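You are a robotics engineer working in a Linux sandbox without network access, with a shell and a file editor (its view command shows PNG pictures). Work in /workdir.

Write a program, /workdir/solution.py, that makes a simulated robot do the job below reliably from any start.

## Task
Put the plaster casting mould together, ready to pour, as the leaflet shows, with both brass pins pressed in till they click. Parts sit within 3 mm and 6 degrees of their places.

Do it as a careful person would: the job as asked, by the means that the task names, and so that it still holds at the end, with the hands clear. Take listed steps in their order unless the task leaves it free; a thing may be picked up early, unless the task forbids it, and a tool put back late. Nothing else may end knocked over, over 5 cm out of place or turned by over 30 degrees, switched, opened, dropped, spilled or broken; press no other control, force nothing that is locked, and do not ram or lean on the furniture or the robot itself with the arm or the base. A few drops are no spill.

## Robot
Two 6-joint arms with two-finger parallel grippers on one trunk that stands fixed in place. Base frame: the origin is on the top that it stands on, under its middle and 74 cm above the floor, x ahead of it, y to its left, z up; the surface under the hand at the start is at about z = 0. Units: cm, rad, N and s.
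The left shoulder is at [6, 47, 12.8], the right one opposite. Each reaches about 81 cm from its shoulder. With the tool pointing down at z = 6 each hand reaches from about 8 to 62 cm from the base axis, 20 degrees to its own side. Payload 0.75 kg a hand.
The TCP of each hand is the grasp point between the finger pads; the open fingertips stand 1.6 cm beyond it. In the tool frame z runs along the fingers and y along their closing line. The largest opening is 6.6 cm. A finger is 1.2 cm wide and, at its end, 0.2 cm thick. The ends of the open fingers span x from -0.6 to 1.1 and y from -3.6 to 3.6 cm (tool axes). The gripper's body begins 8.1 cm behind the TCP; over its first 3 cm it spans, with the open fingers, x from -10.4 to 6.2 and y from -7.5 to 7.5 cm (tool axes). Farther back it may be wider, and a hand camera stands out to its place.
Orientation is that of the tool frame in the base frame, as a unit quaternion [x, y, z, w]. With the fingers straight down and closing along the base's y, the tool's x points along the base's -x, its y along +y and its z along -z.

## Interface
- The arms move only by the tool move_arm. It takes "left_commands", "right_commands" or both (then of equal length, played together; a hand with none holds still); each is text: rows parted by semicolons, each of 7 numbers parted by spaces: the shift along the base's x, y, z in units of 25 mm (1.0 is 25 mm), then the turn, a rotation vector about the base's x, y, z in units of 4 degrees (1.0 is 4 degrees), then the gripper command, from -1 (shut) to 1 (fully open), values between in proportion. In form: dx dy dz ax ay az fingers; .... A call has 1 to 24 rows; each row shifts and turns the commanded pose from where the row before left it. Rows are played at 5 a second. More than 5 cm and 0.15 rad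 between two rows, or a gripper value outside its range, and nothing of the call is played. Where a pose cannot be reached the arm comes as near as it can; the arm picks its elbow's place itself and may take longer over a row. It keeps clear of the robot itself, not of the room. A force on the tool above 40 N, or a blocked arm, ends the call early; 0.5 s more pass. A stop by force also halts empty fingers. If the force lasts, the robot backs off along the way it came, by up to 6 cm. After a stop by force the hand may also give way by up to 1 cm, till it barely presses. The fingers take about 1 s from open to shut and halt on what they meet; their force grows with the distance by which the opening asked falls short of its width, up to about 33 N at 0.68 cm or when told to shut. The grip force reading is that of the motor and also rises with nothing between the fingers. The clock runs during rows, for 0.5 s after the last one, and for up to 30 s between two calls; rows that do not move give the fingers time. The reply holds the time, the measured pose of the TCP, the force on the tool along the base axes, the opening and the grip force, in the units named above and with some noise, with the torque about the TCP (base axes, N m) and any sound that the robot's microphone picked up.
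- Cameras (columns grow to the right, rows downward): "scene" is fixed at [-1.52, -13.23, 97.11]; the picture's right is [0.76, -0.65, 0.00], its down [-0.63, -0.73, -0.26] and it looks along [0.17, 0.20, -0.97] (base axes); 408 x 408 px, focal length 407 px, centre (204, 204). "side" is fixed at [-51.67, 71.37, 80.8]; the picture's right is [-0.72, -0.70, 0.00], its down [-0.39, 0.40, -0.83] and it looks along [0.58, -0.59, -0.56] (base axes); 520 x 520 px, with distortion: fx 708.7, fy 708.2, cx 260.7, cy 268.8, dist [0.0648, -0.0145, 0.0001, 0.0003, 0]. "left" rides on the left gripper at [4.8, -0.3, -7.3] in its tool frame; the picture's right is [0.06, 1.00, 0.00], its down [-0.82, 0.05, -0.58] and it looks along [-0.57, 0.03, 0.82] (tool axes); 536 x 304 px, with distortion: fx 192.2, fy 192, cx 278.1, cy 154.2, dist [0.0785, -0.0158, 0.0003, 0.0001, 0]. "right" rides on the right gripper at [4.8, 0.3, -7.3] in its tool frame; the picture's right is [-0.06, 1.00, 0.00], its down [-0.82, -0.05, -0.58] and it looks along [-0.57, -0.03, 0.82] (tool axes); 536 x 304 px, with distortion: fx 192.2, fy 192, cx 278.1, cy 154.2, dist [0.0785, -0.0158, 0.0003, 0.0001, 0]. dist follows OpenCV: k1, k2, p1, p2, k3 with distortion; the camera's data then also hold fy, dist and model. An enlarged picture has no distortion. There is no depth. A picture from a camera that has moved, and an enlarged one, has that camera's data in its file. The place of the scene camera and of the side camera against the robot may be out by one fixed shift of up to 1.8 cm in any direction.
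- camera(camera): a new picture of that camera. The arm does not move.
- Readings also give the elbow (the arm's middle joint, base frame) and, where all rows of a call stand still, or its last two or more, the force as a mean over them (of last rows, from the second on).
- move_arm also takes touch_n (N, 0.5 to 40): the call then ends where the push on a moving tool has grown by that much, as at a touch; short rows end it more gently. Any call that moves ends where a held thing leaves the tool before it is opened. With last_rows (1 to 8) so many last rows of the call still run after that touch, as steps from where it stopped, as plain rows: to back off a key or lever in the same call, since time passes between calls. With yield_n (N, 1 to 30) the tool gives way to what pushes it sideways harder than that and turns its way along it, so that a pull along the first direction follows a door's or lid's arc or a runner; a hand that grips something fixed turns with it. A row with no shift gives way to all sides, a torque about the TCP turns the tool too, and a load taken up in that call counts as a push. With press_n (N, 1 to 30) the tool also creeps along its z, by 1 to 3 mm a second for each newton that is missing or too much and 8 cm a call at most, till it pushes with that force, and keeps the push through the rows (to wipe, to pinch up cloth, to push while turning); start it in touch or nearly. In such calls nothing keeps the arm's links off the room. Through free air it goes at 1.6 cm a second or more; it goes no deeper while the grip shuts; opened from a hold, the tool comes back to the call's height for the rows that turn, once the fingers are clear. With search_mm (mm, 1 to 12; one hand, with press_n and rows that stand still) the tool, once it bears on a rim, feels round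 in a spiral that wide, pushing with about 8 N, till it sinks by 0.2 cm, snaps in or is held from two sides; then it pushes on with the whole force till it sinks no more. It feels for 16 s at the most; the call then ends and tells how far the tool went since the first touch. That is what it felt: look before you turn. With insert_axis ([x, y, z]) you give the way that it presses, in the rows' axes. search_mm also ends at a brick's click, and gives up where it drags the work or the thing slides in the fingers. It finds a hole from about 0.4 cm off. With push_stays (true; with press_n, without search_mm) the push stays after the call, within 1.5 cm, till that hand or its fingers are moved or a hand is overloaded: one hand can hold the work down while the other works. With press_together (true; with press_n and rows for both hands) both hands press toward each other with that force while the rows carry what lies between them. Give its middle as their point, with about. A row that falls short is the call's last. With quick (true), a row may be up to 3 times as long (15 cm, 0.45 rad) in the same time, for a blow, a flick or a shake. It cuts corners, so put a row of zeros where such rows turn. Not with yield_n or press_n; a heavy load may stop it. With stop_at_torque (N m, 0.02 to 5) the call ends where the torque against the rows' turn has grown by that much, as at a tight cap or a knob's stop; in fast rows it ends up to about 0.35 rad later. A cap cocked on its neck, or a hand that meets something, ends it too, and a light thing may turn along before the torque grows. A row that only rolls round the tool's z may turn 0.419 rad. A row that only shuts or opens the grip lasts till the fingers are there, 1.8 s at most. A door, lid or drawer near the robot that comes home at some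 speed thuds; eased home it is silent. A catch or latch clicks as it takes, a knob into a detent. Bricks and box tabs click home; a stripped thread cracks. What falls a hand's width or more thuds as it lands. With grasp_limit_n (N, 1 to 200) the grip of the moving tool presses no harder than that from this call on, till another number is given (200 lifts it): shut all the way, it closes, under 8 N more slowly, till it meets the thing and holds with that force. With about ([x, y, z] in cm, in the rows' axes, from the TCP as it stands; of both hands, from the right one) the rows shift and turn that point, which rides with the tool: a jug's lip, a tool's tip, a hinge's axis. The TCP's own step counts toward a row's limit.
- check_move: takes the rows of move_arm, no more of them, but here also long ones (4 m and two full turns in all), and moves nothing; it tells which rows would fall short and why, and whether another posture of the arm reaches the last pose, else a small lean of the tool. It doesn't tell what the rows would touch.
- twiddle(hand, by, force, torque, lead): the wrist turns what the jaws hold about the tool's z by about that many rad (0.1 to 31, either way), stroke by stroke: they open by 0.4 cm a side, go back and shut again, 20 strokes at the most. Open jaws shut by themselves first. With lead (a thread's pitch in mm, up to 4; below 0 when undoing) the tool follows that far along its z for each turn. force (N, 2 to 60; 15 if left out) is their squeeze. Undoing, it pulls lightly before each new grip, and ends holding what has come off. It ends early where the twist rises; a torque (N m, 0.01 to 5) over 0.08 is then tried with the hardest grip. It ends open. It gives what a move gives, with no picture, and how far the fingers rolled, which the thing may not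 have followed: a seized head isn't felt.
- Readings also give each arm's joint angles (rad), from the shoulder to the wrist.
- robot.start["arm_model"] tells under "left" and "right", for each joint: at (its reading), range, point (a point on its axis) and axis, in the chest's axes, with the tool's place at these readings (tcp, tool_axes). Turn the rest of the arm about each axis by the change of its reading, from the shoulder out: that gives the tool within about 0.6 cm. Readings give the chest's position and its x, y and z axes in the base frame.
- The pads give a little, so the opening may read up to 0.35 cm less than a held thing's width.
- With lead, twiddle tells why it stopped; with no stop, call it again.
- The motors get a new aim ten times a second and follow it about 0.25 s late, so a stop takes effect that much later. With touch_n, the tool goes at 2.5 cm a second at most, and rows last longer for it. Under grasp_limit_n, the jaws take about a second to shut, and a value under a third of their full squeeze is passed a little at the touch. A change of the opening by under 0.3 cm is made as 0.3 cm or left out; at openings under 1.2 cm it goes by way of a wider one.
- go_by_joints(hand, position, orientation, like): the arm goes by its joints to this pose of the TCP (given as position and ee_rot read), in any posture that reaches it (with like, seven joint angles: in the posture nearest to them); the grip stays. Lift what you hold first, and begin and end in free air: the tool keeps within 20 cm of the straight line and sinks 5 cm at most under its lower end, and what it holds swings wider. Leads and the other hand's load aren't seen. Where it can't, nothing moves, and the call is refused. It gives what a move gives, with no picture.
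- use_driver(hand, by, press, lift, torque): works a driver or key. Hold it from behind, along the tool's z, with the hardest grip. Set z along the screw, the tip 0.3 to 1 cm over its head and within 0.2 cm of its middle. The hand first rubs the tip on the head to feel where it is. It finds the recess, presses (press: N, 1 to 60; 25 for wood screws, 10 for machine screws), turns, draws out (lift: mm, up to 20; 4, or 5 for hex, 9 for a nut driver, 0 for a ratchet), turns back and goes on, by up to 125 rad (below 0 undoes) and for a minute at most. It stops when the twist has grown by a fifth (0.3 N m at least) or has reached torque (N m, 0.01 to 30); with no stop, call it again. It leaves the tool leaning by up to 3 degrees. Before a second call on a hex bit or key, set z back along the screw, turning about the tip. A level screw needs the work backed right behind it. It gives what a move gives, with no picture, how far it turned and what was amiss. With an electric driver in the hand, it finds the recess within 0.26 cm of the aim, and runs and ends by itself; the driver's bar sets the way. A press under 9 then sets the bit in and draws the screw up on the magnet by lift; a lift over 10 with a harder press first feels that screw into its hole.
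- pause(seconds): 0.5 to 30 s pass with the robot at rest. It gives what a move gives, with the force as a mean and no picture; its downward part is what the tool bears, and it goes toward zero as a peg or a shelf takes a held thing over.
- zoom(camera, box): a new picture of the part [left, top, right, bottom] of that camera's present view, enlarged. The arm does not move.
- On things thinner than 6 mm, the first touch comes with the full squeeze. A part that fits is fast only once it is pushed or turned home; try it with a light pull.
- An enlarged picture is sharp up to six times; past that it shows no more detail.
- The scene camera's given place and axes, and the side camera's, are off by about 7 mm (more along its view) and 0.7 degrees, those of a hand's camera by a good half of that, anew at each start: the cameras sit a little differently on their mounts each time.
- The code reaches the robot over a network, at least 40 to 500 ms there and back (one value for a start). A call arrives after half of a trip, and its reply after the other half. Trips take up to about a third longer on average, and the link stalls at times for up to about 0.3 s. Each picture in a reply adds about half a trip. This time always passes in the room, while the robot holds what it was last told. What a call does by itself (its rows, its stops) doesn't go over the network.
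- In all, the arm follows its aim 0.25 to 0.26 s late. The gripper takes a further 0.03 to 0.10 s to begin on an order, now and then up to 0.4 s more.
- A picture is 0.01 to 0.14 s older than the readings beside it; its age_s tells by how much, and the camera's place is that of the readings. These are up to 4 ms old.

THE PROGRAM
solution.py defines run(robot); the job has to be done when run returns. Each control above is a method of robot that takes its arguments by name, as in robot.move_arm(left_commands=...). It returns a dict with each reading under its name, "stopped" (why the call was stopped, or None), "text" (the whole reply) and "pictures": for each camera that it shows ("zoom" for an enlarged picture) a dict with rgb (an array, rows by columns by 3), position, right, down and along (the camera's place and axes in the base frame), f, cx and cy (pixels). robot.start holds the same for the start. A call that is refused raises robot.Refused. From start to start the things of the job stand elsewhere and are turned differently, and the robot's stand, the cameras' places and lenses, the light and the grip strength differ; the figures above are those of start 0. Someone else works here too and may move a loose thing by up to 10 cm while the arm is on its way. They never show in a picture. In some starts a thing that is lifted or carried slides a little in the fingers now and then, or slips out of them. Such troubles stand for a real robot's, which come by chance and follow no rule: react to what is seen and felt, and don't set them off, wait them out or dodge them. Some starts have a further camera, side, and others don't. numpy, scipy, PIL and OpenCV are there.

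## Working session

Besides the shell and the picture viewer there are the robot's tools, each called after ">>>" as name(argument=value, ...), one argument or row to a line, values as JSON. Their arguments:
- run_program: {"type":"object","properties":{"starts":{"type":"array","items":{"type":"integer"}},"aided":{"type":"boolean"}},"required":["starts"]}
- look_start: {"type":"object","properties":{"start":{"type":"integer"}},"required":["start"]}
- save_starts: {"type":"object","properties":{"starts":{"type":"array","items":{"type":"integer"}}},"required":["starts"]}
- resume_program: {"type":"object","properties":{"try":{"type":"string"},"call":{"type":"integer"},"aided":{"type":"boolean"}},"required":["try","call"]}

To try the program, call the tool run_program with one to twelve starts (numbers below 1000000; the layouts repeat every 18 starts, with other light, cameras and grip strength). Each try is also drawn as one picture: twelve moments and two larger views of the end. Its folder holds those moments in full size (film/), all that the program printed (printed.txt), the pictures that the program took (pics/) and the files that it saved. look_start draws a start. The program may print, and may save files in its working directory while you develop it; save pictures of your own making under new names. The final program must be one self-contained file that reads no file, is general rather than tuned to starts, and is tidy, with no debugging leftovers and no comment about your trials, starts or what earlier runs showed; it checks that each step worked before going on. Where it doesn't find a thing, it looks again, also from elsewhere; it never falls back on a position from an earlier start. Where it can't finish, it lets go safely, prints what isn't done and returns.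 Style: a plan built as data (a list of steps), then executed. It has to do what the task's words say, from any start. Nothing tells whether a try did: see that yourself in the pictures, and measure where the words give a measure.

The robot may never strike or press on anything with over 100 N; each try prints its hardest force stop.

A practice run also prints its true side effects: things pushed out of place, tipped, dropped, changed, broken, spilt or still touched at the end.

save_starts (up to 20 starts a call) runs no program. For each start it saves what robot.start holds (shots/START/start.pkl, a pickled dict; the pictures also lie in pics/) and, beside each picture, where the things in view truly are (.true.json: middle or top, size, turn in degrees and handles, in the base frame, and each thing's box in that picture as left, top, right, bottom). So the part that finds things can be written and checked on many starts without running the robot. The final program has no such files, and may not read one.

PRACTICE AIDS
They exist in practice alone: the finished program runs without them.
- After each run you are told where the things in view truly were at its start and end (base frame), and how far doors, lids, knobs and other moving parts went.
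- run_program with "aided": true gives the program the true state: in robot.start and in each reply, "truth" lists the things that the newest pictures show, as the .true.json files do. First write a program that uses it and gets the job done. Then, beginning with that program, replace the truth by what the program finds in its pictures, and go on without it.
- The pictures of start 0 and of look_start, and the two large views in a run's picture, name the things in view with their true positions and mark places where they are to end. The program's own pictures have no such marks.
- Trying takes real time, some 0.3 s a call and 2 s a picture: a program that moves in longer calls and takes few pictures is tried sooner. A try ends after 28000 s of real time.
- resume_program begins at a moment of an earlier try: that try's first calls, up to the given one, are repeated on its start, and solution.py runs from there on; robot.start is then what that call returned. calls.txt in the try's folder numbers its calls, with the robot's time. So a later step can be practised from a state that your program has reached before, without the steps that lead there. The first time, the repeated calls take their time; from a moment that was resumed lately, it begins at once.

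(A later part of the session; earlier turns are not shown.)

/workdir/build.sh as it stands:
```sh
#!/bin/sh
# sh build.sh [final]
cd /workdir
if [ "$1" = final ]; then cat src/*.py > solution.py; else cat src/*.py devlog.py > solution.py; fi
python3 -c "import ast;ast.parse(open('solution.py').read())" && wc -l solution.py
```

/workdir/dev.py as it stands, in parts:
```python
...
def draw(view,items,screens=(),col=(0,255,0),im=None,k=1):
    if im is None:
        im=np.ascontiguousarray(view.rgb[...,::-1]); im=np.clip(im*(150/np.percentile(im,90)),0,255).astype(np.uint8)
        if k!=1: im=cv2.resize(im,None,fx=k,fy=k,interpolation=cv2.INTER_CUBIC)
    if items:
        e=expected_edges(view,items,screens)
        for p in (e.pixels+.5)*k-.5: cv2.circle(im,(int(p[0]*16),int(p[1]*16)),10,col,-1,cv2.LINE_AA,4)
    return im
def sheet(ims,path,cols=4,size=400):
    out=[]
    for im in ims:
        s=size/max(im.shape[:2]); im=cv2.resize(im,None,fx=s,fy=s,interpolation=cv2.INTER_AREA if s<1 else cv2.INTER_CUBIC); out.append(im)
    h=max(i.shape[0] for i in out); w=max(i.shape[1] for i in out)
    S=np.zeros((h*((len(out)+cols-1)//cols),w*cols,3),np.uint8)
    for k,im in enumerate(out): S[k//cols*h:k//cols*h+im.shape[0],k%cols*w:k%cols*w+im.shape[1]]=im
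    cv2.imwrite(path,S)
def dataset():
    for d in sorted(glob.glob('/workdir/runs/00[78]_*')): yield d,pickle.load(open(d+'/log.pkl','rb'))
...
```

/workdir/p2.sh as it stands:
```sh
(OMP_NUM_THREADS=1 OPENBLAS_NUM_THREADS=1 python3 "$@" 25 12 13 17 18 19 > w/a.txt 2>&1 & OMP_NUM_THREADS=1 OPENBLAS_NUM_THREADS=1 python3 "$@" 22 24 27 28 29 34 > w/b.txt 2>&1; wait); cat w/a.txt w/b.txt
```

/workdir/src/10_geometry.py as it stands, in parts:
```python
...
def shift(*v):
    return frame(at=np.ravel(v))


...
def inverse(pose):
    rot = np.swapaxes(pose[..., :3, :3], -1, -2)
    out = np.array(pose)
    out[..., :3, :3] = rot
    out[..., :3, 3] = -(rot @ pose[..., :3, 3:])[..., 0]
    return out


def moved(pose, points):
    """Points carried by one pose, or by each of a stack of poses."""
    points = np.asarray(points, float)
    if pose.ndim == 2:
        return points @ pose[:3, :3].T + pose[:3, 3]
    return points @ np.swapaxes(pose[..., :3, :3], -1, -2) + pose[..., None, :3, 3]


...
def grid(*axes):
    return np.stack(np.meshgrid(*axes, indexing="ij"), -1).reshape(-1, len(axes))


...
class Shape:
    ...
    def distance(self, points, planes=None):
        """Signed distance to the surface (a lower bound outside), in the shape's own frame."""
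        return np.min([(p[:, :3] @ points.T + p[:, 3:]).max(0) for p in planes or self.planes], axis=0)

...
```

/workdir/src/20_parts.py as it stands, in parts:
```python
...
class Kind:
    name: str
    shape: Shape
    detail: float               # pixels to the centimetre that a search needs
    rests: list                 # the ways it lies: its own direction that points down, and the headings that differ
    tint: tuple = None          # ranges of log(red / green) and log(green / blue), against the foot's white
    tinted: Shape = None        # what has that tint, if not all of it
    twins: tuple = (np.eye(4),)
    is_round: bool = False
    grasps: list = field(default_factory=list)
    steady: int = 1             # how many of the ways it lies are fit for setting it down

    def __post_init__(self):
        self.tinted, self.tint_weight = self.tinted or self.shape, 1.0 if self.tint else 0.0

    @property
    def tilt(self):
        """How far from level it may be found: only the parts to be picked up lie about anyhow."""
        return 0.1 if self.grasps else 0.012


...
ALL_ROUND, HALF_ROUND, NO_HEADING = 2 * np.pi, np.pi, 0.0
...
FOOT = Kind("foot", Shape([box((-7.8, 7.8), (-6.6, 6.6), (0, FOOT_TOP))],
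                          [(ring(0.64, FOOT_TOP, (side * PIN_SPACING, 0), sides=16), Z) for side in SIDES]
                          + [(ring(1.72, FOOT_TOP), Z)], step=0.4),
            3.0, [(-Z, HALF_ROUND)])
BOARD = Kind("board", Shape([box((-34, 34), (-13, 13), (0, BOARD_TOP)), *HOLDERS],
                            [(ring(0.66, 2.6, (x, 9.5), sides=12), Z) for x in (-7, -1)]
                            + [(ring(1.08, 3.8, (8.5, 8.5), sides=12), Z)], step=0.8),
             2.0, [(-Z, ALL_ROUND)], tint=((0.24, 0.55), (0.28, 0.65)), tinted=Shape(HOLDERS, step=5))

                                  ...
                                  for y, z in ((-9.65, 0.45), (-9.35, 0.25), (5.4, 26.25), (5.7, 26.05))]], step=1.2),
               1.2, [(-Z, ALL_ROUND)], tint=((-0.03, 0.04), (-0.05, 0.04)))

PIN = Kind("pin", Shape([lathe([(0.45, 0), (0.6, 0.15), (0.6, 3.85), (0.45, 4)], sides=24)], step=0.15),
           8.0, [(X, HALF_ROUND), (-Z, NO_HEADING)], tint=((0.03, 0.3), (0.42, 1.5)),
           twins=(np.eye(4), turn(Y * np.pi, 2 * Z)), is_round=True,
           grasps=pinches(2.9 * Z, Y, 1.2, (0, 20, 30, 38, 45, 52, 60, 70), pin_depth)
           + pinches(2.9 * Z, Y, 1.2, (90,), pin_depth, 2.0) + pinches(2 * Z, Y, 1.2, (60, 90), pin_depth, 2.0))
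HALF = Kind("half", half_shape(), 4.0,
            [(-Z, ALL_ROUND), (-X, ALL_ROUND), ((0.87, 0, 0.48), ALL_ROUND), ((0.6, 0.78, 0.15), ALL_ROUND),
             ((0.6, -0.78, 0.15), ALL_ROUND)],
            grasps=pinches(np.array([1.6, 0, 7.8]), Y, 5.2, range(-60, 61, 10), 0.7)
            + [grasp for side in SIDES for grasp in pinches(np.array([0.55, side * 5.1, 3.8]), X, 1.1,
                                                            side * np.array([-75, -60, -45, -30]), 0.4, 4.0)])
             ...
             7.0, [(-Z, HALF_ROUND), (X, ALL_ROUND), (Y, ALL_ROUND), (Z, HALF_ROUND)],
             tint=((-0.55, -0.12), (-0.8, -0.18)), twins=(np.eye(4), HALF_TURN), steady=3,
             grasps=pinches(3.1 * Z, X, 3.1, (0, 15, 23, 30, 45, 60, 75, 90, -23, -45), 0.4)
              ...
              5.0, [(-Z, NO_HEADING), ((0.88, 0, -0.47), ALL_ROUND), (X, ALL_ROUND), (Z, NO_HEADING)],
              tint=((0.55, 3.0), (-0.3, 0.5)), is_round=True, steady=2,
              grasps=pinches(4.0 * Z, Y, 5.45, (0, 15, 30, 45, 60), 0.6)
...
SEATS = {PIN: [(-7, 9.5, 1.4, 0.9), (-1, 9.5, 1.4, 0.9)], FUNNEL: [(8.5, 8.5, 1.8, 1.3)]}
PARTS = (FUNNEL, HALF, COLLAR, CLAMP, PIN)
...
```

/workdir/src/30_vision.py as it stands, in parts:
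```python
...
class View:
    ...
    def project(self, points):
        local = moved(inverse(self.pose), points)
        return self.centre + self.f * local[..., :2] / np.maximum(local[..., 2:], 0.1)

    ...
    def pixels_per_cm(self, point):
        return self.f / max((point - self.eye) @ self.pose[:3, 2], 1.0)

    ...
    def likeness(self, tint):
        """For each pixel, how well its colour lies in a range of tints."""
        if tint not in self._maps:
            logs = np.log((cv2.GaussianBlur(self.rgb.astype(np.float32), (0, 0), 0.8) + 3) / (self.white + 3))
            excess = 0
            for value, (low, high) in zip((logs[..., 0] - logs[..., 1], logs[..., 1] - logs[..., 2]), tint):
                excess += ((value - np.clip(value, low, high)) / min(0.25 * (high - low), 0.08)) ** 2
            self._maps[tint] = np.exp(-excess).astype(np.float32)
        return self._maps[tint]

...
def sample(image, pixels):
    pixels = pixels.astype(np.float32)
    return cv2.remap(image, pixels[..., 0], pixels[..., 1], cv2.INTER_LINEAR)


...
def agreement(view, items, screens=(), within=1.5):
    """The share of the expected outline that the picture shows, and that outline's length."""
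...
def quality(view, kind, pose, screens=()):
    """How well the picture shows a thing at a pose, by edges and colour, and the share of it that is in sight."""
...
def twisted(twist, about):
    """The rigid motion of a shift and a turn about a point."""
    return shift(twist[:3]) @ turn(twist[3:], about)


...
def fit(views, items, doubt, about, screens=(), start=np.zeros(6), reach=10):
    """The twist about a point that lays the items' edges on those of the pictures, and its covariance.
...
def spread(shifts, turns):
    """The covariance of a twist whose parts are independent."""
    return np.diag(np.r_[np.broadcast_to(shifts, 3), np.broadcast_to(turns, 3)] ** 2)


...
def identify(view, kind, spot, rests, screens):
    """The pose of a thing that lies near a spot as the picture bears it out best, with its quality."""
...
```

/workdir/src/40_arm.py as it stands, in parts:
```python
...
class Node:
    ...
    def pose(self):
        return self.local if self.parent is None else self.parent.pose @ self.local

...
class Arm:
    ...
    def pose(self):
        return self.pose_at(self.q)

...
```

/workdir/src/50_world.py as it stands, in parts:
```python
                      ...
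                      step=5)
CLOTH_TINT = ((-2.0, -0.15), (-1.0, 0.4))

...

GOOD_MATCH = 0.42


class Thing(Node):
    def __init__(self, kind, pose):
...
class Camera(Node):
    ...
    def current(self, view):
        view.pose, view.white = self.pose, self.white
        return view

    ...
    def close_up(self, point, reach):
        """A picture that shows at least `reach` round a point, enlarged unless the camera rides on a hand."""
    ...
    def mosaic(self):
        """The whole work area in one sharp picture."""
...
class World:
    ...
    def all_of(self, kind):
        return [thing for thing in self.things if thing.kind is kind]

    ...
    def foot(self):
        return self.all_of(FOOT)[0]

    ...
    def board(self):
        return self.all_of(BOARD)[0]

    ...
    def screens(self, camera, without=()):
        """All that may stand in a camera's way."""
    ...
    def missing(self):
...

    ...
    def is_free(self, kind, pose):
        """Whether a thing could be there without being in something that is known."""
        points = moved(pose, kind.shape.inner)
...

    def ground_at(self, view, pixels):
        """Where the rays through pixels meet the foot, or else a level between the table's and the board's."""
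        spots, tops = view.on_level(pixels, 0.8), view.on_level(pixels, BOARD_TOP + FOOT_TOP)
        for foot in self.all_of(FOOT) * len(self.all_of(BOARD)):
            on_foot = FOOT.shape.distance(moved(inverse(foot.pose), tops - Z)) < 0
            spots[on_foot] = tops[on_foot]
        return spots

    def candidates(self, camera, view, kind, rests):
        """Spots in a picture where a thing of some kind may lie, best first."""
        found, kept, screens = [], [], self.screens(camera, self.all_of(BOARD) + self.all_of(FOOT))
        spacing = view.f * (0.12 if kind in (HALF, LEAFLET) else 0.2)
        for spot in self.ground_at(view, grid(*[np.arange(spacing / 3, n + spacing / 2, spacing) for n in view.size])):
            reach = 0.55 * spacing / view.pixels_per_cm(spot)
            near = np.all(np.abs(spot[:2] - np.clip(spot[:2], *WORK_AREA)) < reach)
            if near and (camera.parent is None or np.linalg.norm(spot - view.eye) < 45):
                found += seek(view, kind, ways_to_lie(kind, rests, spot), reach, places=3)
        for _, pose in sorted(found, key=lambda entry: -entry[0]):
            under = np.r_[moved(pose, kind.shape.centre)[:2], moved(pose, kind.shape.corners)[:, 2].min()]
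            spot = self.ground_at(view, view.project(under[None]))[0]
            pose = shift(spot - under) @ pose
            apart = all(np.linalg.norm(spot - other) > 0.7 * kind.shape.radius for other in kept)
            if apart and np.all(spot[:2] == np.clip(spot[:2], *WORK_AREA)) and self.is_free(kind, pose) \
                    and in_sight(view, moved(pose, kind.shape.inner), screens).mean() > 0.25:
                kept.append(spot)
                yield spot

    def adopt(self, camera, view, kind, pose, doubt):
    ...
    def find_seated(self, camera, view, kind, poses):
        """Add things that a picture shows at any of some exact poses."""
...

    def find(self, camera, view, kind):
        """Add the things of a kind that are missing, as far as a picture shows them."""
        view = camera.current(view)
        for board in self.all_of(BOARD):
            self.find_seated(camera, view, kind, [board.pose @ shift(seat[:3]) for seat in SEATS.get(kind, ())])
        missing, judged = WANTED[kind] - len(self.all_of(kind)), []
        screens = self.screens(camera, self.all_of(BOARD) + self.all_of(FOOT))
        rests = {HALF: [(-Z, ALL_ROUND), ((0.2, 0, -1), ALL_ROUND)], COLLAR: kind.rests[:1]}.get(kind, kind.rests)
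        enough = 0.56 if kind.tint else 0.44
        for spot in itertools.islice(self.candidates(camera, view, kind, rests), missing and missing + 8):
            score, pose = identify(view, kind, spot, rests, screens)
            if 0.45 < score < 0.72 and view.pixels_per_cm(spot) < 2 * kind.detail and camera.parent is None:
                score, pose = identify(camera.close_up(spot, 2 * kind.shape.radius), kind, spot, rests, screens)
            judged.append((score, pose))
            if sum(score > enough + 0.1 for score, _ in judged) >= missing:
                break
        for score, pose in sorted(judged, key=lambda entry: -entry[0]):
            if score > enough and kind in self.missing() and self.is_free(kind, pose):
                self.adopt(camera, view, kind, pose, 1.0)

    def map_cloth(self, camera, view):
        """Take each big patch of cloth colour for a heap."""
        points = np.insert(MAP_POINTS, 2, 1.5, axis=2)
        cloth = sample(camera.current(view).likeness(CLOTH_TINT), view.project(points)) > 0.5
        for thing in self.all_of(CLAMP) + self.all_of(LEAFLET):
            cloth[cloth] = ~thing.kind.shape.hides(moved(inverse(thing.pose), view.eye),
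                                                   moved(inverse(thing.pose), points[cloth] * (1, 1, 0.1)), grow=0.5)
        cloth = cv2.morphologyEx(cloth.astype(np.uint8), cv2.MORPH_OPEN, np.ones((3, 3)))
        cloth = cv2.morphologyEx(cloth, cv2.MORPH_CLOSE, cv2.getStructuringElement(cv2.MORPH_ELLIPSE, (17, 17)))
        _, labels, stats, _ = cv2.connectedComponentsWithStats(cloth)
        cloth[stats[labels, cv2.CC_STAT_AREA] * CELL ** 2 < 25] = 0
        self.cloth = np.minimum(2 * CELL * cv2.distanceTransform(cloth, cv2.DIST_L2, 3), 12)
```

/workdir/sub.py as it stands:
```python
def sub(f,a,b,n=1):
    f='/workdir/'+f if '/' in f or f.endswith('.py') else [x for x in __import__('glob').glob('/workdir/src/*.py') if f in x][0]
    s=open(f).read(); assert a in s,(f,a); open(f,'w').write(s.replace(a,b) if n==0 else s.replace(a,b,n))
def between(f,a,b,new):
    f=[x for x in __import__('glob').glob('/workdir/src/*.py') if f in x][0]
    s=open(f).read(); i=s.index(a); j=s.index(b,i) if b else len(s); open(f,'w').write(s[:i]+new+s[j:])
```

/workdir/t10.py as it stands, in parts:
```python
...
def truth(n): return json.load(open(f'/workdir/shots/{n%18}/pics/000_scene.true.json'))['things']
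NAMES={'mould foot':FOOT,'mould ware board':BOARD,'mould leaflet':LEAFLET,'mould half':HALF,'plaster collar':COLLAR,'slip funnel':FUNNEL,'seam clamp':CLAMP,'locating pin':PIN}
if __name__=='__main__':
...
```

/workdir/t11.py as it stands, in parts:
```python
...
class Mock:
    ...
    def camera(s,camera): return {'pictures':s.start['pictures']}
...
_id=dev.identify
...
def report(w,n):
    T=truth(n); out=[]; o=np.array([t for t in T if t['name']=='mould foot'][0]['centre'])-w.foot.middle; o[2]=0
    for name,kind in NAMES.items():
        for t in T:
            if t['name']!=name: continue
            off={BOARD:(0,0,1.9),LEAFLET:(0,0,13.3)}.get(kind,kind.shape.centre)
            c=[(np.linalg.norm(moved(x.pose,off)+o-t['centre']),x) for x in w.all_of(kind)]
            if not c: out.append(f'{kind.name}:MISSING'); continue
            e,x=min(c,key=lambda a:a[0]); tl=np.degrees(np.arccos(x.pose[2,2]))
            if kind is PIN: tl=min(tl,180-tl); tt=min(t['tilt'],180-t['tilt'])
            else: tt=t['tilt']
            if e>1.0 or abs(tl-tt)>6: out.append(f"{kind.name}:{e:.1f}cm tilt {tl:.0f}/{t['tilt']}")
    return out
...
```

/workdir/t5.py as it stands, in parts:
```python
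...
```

View /workdir/w/m0.png

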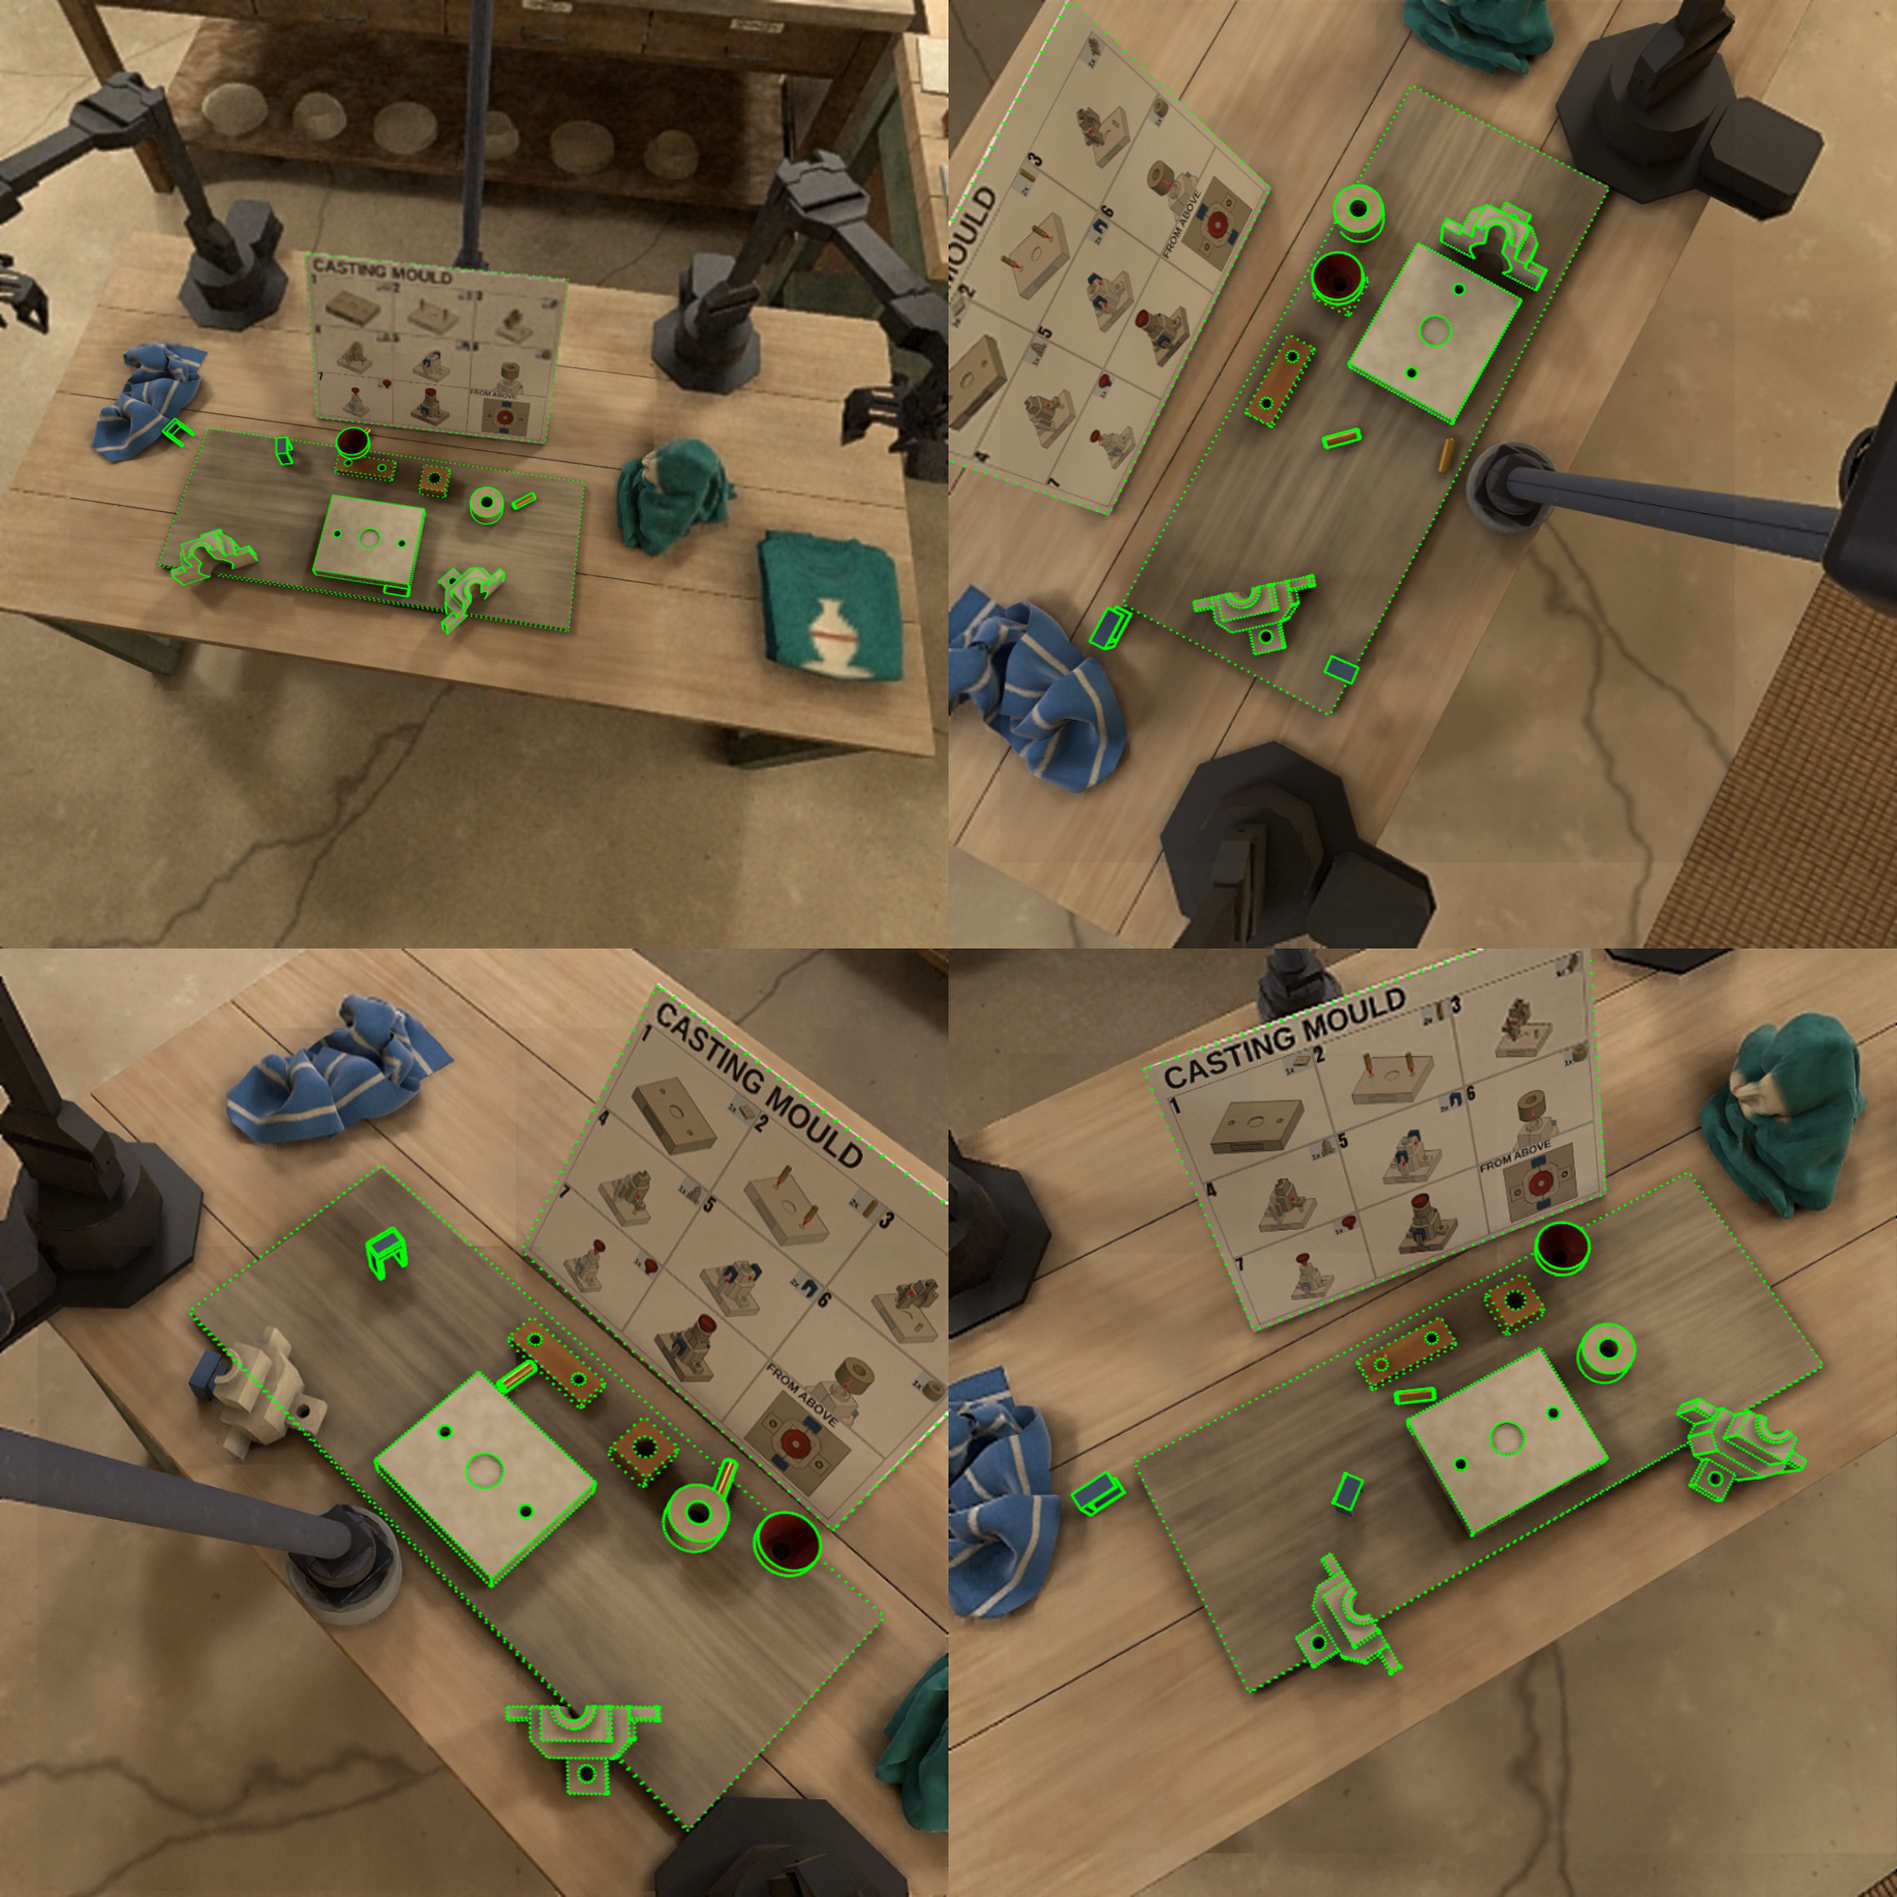

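```bash
cd /workdir; cat > t14.py <<'E'
from t11 import *
import t11,dev
t11.NOSIDE=True
ims=[]
for d,L in dataset():
    n=int(d.split('start')[1])
    t11.LOG=[]; w=World(Mock(n,L)); cam=w.fixed[0]; m=cam.mosaic()
    for k in (FOOT,BOARD): w.find(cam,m,k)
    off=np.array([t for t in truth(n) if t['name']=='mould foot'][0]['centre'])-w.foot.middle; off[2]=0
    def st(v,pts):
        lg=np.log((cv2.GaussianBlur(v.rgb.astype(np.float32),(0,0),.8)+3)/(v.white+3)); x=sample(lg,v.project(pts)[None])[0]
        return ' '.join(f'{a:.2f}' for a in np.r_[np.percentile(x[:,0]-x[:,1],[15,85]),np.percentile(x[:,1]-x[:,2],[15,50,85]),np.median(x[:,1])])
    print(n,'holder',st(cam.current(m),moved(w.board.pose,grid(np.arange(-5.5,-2.5,.3),(8.5,9.5,10.5),[2.6]))),end=' | ')
    for t in truth(n):
        if t['name']!='locating pin': continue
        c=np.array(t['centre'])-off; v=cam.close_up(c,4)
        if t['tilt']<5:
            P=w.board.pose@shift(-7,9.5,1.4); sc=w.screens(cam); tw,_=fit([v],[(PIN.shape,P)],spread(.1,.03),moved(P,PIN.shape.centre),sc,reach=5); P=twisted(tw,moved(P,PIN.shape.centre))@P
            print('SEAT',quality(v,PIN,P,sc),agreement(v,[(PIN.shape,P)],sc))
        else: s,P=t11._id(v,PIN,c*(1,1,0)+.8*Z,PIN.rests,[])
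        print(st(v,moved(P,PIN.shape.inner)),end=' | ')
        im=draw(v,[(PIN.shape,P)]); cv2.putText(im,f"{n} {s:.2f} e{agreement(v,[(PIN.shape,P)],within=2)[0]:.2f}",(3,30),0,1,(0,255,255),2); ims.append(im)
    print()
sheet(ims,'w/m0.png',8,240)
E
sed -i 's/s=0//' t14.py; sed -i 's/^ims=\[\]/ims=[];s=0/' t14.py; python3 t14.py
```

```text
25 holder 0.30 0.35 0.41 0.44 0.46 -0.77 | 0.25 0.27 0.85 0.89 0.93 -0.83 | SEAT (np.float64(0.3476397051552058), np.float64(0.7049180327868853)) (np.float64(0.6302107360439165), np.float64(206.9429113640925))
0.27 0.50 0.88 1.18 1.26 -1.09 | 
12 holder 0.31 0.35 0.41 0.43 0.44 -0.64 | 0.20 0.29 0.62 0.85 0.92 -0.78 | 0.25 0.31 0.78 0.85 0.94 -0.66 | 
13 holder 0.31 0.35 0.41 0.42 0.44 -0.65 | 0.11 0.22 0.50 0.70 0.74 -0.37 | 0.17 0.24 0.64 0.71 0.80 -0.49 | 
17 holder 0.32 0.36 0.44 0.46 0.47 -0.69 | 0.24 0.29 0.73 0.80 0.88 -0.62 | 0.20 0.28 0.69 0.84 0.96 -0.69 | 
18 holder 0.31 0.35 0.41 0.43 0.45 -0.71 | 0.21 0.24 0.67 0.75 0.78 -0.63 | 0.11 0.24 0.55 0.68 0.75 -0.52 | 
19 holder 0.31 0.35 0.38 0.40 0.41 -0.68 | 0.17 0.24 0.63 0.73 0.77 -0.52 | 0.08 0.25 0.41 0.69 0.78 -0.61 | 
22 holder 0.33 0.36 0.44 0.45 0.47 -0.69 | 0.19 0.27 0.66 0.77 0.87 -0.67 | 0.19 0.25 0.63 0.78 0.83 -0.65 | 
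24 holder 0.40 0.45 0.57 0.62 0.67 -1.23 | 0.12 0.27 0.44 0.81 0.93 -0.60 | 0.18 0.24 0.58 0.71 0.79 -0.45 | 
27 holder 0.30 0.35 0.42 0.43 0.45 -0.67 | 0.14 0.24 0.55 0.79 0.89 -0.47 | 0.26 0.33 0.91 1.09 1.28 -1.03 | 
28 holder 0.33 0.38 0.46 0.48 0.51 -0.80 | 0.22 0.31 0.66 0.77 0.89 -0.71 | 0.11 0.21 0.42 0.55 0.69 -0.22 | 
29 holder 0.30 0.34 0.41 0.43 0.44 -0.65 | 0.19 0.23 0.63 0.75 0.80 -0.65 | 0.24 0.29 0.78 0.88 1.04 -0.88 | 
34 holder 0.31 0.35 0.40 0.41 0.44 -0.62 | 0.21 0.36 0.71 0.86 1.01 -0.83 | 0.20 0.30 0.68 0.79 0.92 -0.69 | 
```

View /workdir/w/m0.png

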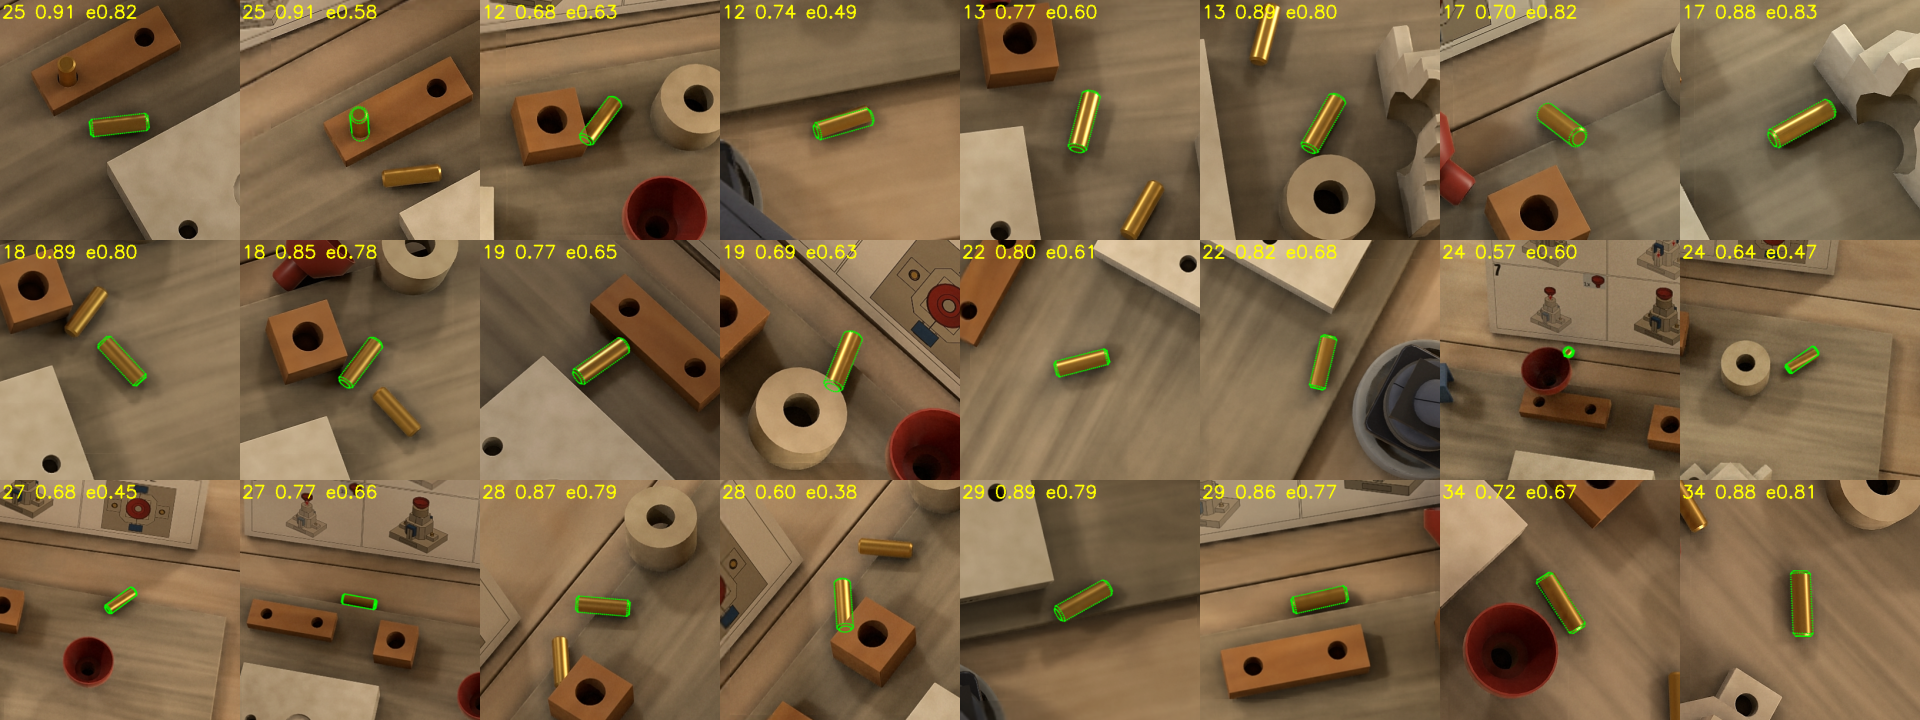

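```bash
cd /workdir; python3 - <<'E'
from sub import *
sub('30_','''            excess = 0
            for value, (low, high) in zip((logs[..., 0] - logs[..., 1], logs[..., 1] - logs[..., 2]), tint):''','''            excess = 0
            for value, (low, high) in zip((logs @ (1, -1, 0), logs @ (-1, 2, -1)), tint):''')
sub('20_','tint=((0.03, 0.3), (0.42, 1.5))','tint=((0.05, 0.55), (0.36, 1.2))')
sub('20_','tint=((0.24, 0.55), (0.28, 0.65))','tint=((0.24, 0.55), (0.0, 0.25))')
sub('20_','tint=((-0.03, 0.04), (-0.05, 0.04))','tint=((-0.03, 0.04), (-0.06, 0.05))')
sub('20_','tint=((-0.55, -0.12), (-0.8, -0.18))','tint=((-0.55, -0.12), (-0.35, 0.05))')
sub('20_','tint=((0.55, 3.0), (-0.3, 0.5))','tint=((0.55, 3.0), (-3.0, -0.25))')
sub('20_','ranges of log(red / green) and log(green / blue)','ranges of log(red / green) and log(green² / red / blue)')
sub('50_','((-2.0, -0.15), (-1.0, 0.4))','((-2.0, -0.15), (-1.0, 2.0))')
between('50_','    def find(self','    def map_cloth','''    def find(self, camera, view, kind):
        """Add the things of a kind that are missing, as far as a picture shows them."""
        view, enough = camera.current(view), 0.58 if kind.tint and kind in PARTS else 0.44
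        for board in self.all_of(BOARD):
            self.find_seated(camera, view, kind, [board.pose @ shift(seat[:3]) for seat in SEATS.get(kind, ())])
        for rests in HALF_SEARCHES if kind is HALF else [kind.rests]:
            judged = []
            for spot in itertools.islice(self.candidates(camera, view, kind, rests), 7):
                if kind not in self.missing():
                    return
                screens = self.screens(camera, self.all_of(BOARD) + self.all_of(FOOT))
                score, pose = identify(view, kind, spot, rests, screens)
                if 0.42 < score < 0.72 and view.pixels_per_cm(spot) < 2 * kind.detail and camera.parent is None:
                    score, pose = identify(camera.close_up(spot, 2 * kind.shape.radius), kind, spot, rests, screens)
                if score > enough + 0.12 and self.is_free(kind, pose):
                    self.adopt(camera, view, kind, pose, 1.0)
                elif score > enough:
                    judged.append((score, pose))
            for _, pose in sorted(judged, key=lambda entry: -entry[0]):
                if kind in self.missing() and self.is_free(kind, pose):
                    self.adopt(camera, view, kind, pose, 1.0)
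            if kind not in self.missing():
                return

''')
sub('50_','GOOD_MATCH = 0.42\n','''GOOD_MATCH = 0.42
HALF_SEARCHES = [[(down, ALL_ROUND) for down in downs] for downs in (
    [-Z, (0.2, 0, -1)], [(0.12, 0.18, -1), (0.12, -0.18, -1), (-0.2, 0, -1)], [down for down, _ in HALF.rests[1:]])]
''')
sub('50_','''            if near and (camera.parent is None or np.linalg.norm(spot - view.eye) < 45):''','''            if kind in PARTS:
                near &= BOARD.shape.distance(moved(inverse(self.board.pose), spot[None]))[0] < reach + 16
            if near and (camera.parent is None or np.linalg.norm(spot - view.eye) < 45):''')
sub('50_','''        view, enough = camera''','''        if kind not in self.missing() or (kind in PARTS and not self.all_of(BOARD)):
            return
        view, enough = camera''')
sub('50_','''        for foot in self.all_of(FOOT) * len(self.all_of(BOARD)):''','''        for foot in self.all_of(FOOT) if self.all_of(BOARD) else ():''')
E
sh p2.sh t11.py noside; sh build.sh
```

```text
25 1 15s fo74 bo68 le80 fu93 ha67 ha13 ha53 ha18 ha22 ha18 ha15 co80 cl80 cl80 pi81 []
12 1 17s fo89 bo63 le76 fu89 ha53 ha63 ha25 ha18 ha19 ha26 ha23 co82 cl79 cl47 cl45 cl55 cl55 cl65 cl62 cl55 cl53 cl28 cl5 pi83 pi70 pi76 ['clamp:17.6cm tilt 24/90']
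13 1 12s fo86 bo69 le62 fu72 ha57 ha61 co79 cl90 cl82 pi74 pi68 pi77 ['leaflet:1.1cm tilt 0/0', 'collar:0.5cm tilt 13/0']
17 1 13s fo80 bo74 le61 fu75 ha65 ha31 ha64 co67 co76 cl80 cl83 pi80 pi66 pi71 ['leaflet:1.4cm tilt 1/0', 'half:1.2cm tilt 11/11', 'clamp:1.0cm tilt 91/90']
18 1 13s fo85 bo70 le82 fu78 ha60 ha59 co69 co79 cl75 cl79 pi77 pi80 []
19 1 28s fo85 bo59 le78 fu87 ha30 ha71 ha25 ha13 ha21 ha20 ha20 ha28 ha18 ha13 ha24 ha24 ha14 ha21 ha54 ha27 ha30 ha50 ha41 ha38 ha20 co86 cl78 cl46 cl43 cl43 cl46 cl38 cl39 cl55 cl44 cl39 pi70 pi75 pi70 pi91 ['half:37.3cm tilt 100/10', 'funnel:0.3cm tilt 6/0', 'clamp:21.4cm tilt 0/90', 'pin:1.1cm tilt 89/90']
22 1 16s fo90 bo56 le53 le52 le47 le31 le32 le27 le32 ha63 ha63 co67 co78 cl85 cl82 pi79 pi82 ['leaflet:1.5cm tilt 1/0', 'half:1.1cm tilt 1/0', 'clamp:1.2cm tilt 7/0', 'clamp:1.3cm tilt 90/90']
24 1 14s fo83 bo60 le63 fu87 ha64 ha59 co79 cl85 cl73 pi75 pi0 pi0 pi0 pi0 pi0 pi0 ['pin:31.5cm tilt 90/90']
27 1 15s fo77 bo65 le39 le42 le37 le47 le42 le55 le36 fu89 ha59 ha70 co73 cl78 cl83 pi0 pi0 pi0 ['leaflet:17.6cm tilt 0/0', 'pin:MISSING', 'pin:MISSING']
28 1 15s fo77 bo70 le65 fu91 ha60 ha54 ha14 ha19 ha16 ha18 ha18 co58 co70 cl88 cl75 pi78 pi68 pi65 pi40 pi40 pi68 pi65 pi0 pi0 ['clamp:0.7cm tilt 90/108', 'pin:1.0cm tilt 1/90']
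29 1 16s fo73 bo64 le69 fu80 ha55 ha59 ha26 ha22 ha29 ha15 ha22 co53 co57 cl77 cl52 cl54 cl49 cl44 cl58 cl49 cl61 cl59 cl61 cl51 cl39 pi85 pi68 pi87 ['collar:58.3cm tilt 83/19', 'clamp:30.1cm tilt 2/90']
34 1 14s fo78 bo68 le48 le62 fu85 ha65 ha53 ha19 ha16 ha25 ha25 ha32 co81 cl78 cl77 pi79 pi79 ['leaflet:2.3cm tilt 0/0', 'funnel:0.7cm tilt 10/0']
1970 solution.py
```

>>> run_program(
  starts=[3],
  aided=true,
)

```text
start 3: the program ran to its end; ended at 280 s after 184 calls; force stops 0; side effects: mould pin1 is still touched; picture: runs/013_start3/film.png
truly, at the start (base frame, cm): mould foot middle [15.0, -2.5, 2.6], turned -90.0 degrees; mould half middle [10.1, -27.1, 6.3], turned -30.0 degrees; seam clamp middle [30.0, 33.5, 2.0], turned -68.0 degrees; mould half middle [14.8, 26.3, 6.3], turned 145.0 degrees; seam clamp middle [28.2, 24.8, 3.2], turned -82.0 degrees; plaster collar middle [33.5, -3.5, 2.4], turned 82.0 degrees; slip funnel middle [29.0, -26.1, 3.6], turned -161.0 degrees; locating pin middle [13.4, -12.6, 1.8], turned 161.0 degrees; locating pin middle [16.0, -16.4, 1.8], turned 175.0 degrees; mould leaflet middle [49.6, 2.7, 13.3], turned -89.0 degrees; mould ware board middle [19.0, -2.5, 1.9], turned -90.0 degrees; blue towel middle [37.7, 44.1, 1.9], its own corners [[43.4, 52.3, 0.1], [48.4, 37.6, 0.2], [38.8, 36.6, 2.9], [26.3, 48.1, 0.1]], 25% lying open; teal t-shirt middle [31.8, -51.5, 3.5], its own corners (two of the hem, then the upper outer ends) [[23.8, -50.9, 0.2], [31.7, -48.9, 0.1], [33.6, -61.3, 0.1], [25.8, -44.1, 0.3]], the middle of its top edge [41.1, -56.7, 0.2], 18% lying open
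truly, at the end (base frame, cm): mould foot middle [15.0, -2.4, 2.6], turned -90.0 degrees; mould half middle [10.1, -27.0, 6.3], turned -30.0 degrees; seam clamp middle [30.0, 33.5, 2.0], turned -68.0 degrees; mould half middle [14.8, 26.3, 6.3], turned 145.0 degrees; seam clamp middle [28.2, 24.8, 3.2], turned -82.0 degrees; plaster collar middle [33.6, -3.5, 2.4], turned 82.0 degrees; slip funnel middle [29.0, -26.1, 3.6], turned -161.0 degrees; locating pin middle [13.4, -12.6, 1.8], turned 161.0 degrees; locating pin middle [14.9, 3.0, 5.5], turned -12.0 degrees; mould ware board middle [19.0, -2.5, 1.9], turned -90.0 degrees; blue towel middle [37.7, 44.1, 1.9], its own corners [[43.4, 52.3, 0.1], [48.4, 37.6, 0.2], [38.8, 36.6, 2.9], [26.3, 48.1, 0.1]], 25% lying open; mould leaflet middle [49.6, 2.7, 13.3], turned -89.0 degrees
ution.py", line 1965, in run
    try: _run(_Tap(robot))
         ~~~~^^^^^^^^^^^^^
  File "solution.py", line 1872, in run
    job.do(step)
    ~~~~~~^^^^^^
  File "solution.py", line 1898, in g
    try: r = f(self, *a, **k)
             ~^^^^^^^^^^^^^^^
  File "solution.py", line 1857, in do
    self.bring(step)
    ~~~~~~~~~~^^^^^^
  File "solution.py", line 1847, in bring
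    worker.put(transfer.arm, transfer.goal)
    ~~~~~~~~~~^^^^^^^^^^^^^^^^^^^^^^^^^^^^^
  File "solution.py", line 1898, in g
    try: r = f(self, *a, **k)
             ~^^^^^^^^^^^^^^^
  File "solution.py", line 1735, in put
    raise Trouble(f"the {kind.name} does not go in")
<run_path>.Trouble: the pin does not go in

calls 184 t 280 cpu 21 ['184:the pin does not go in']
```

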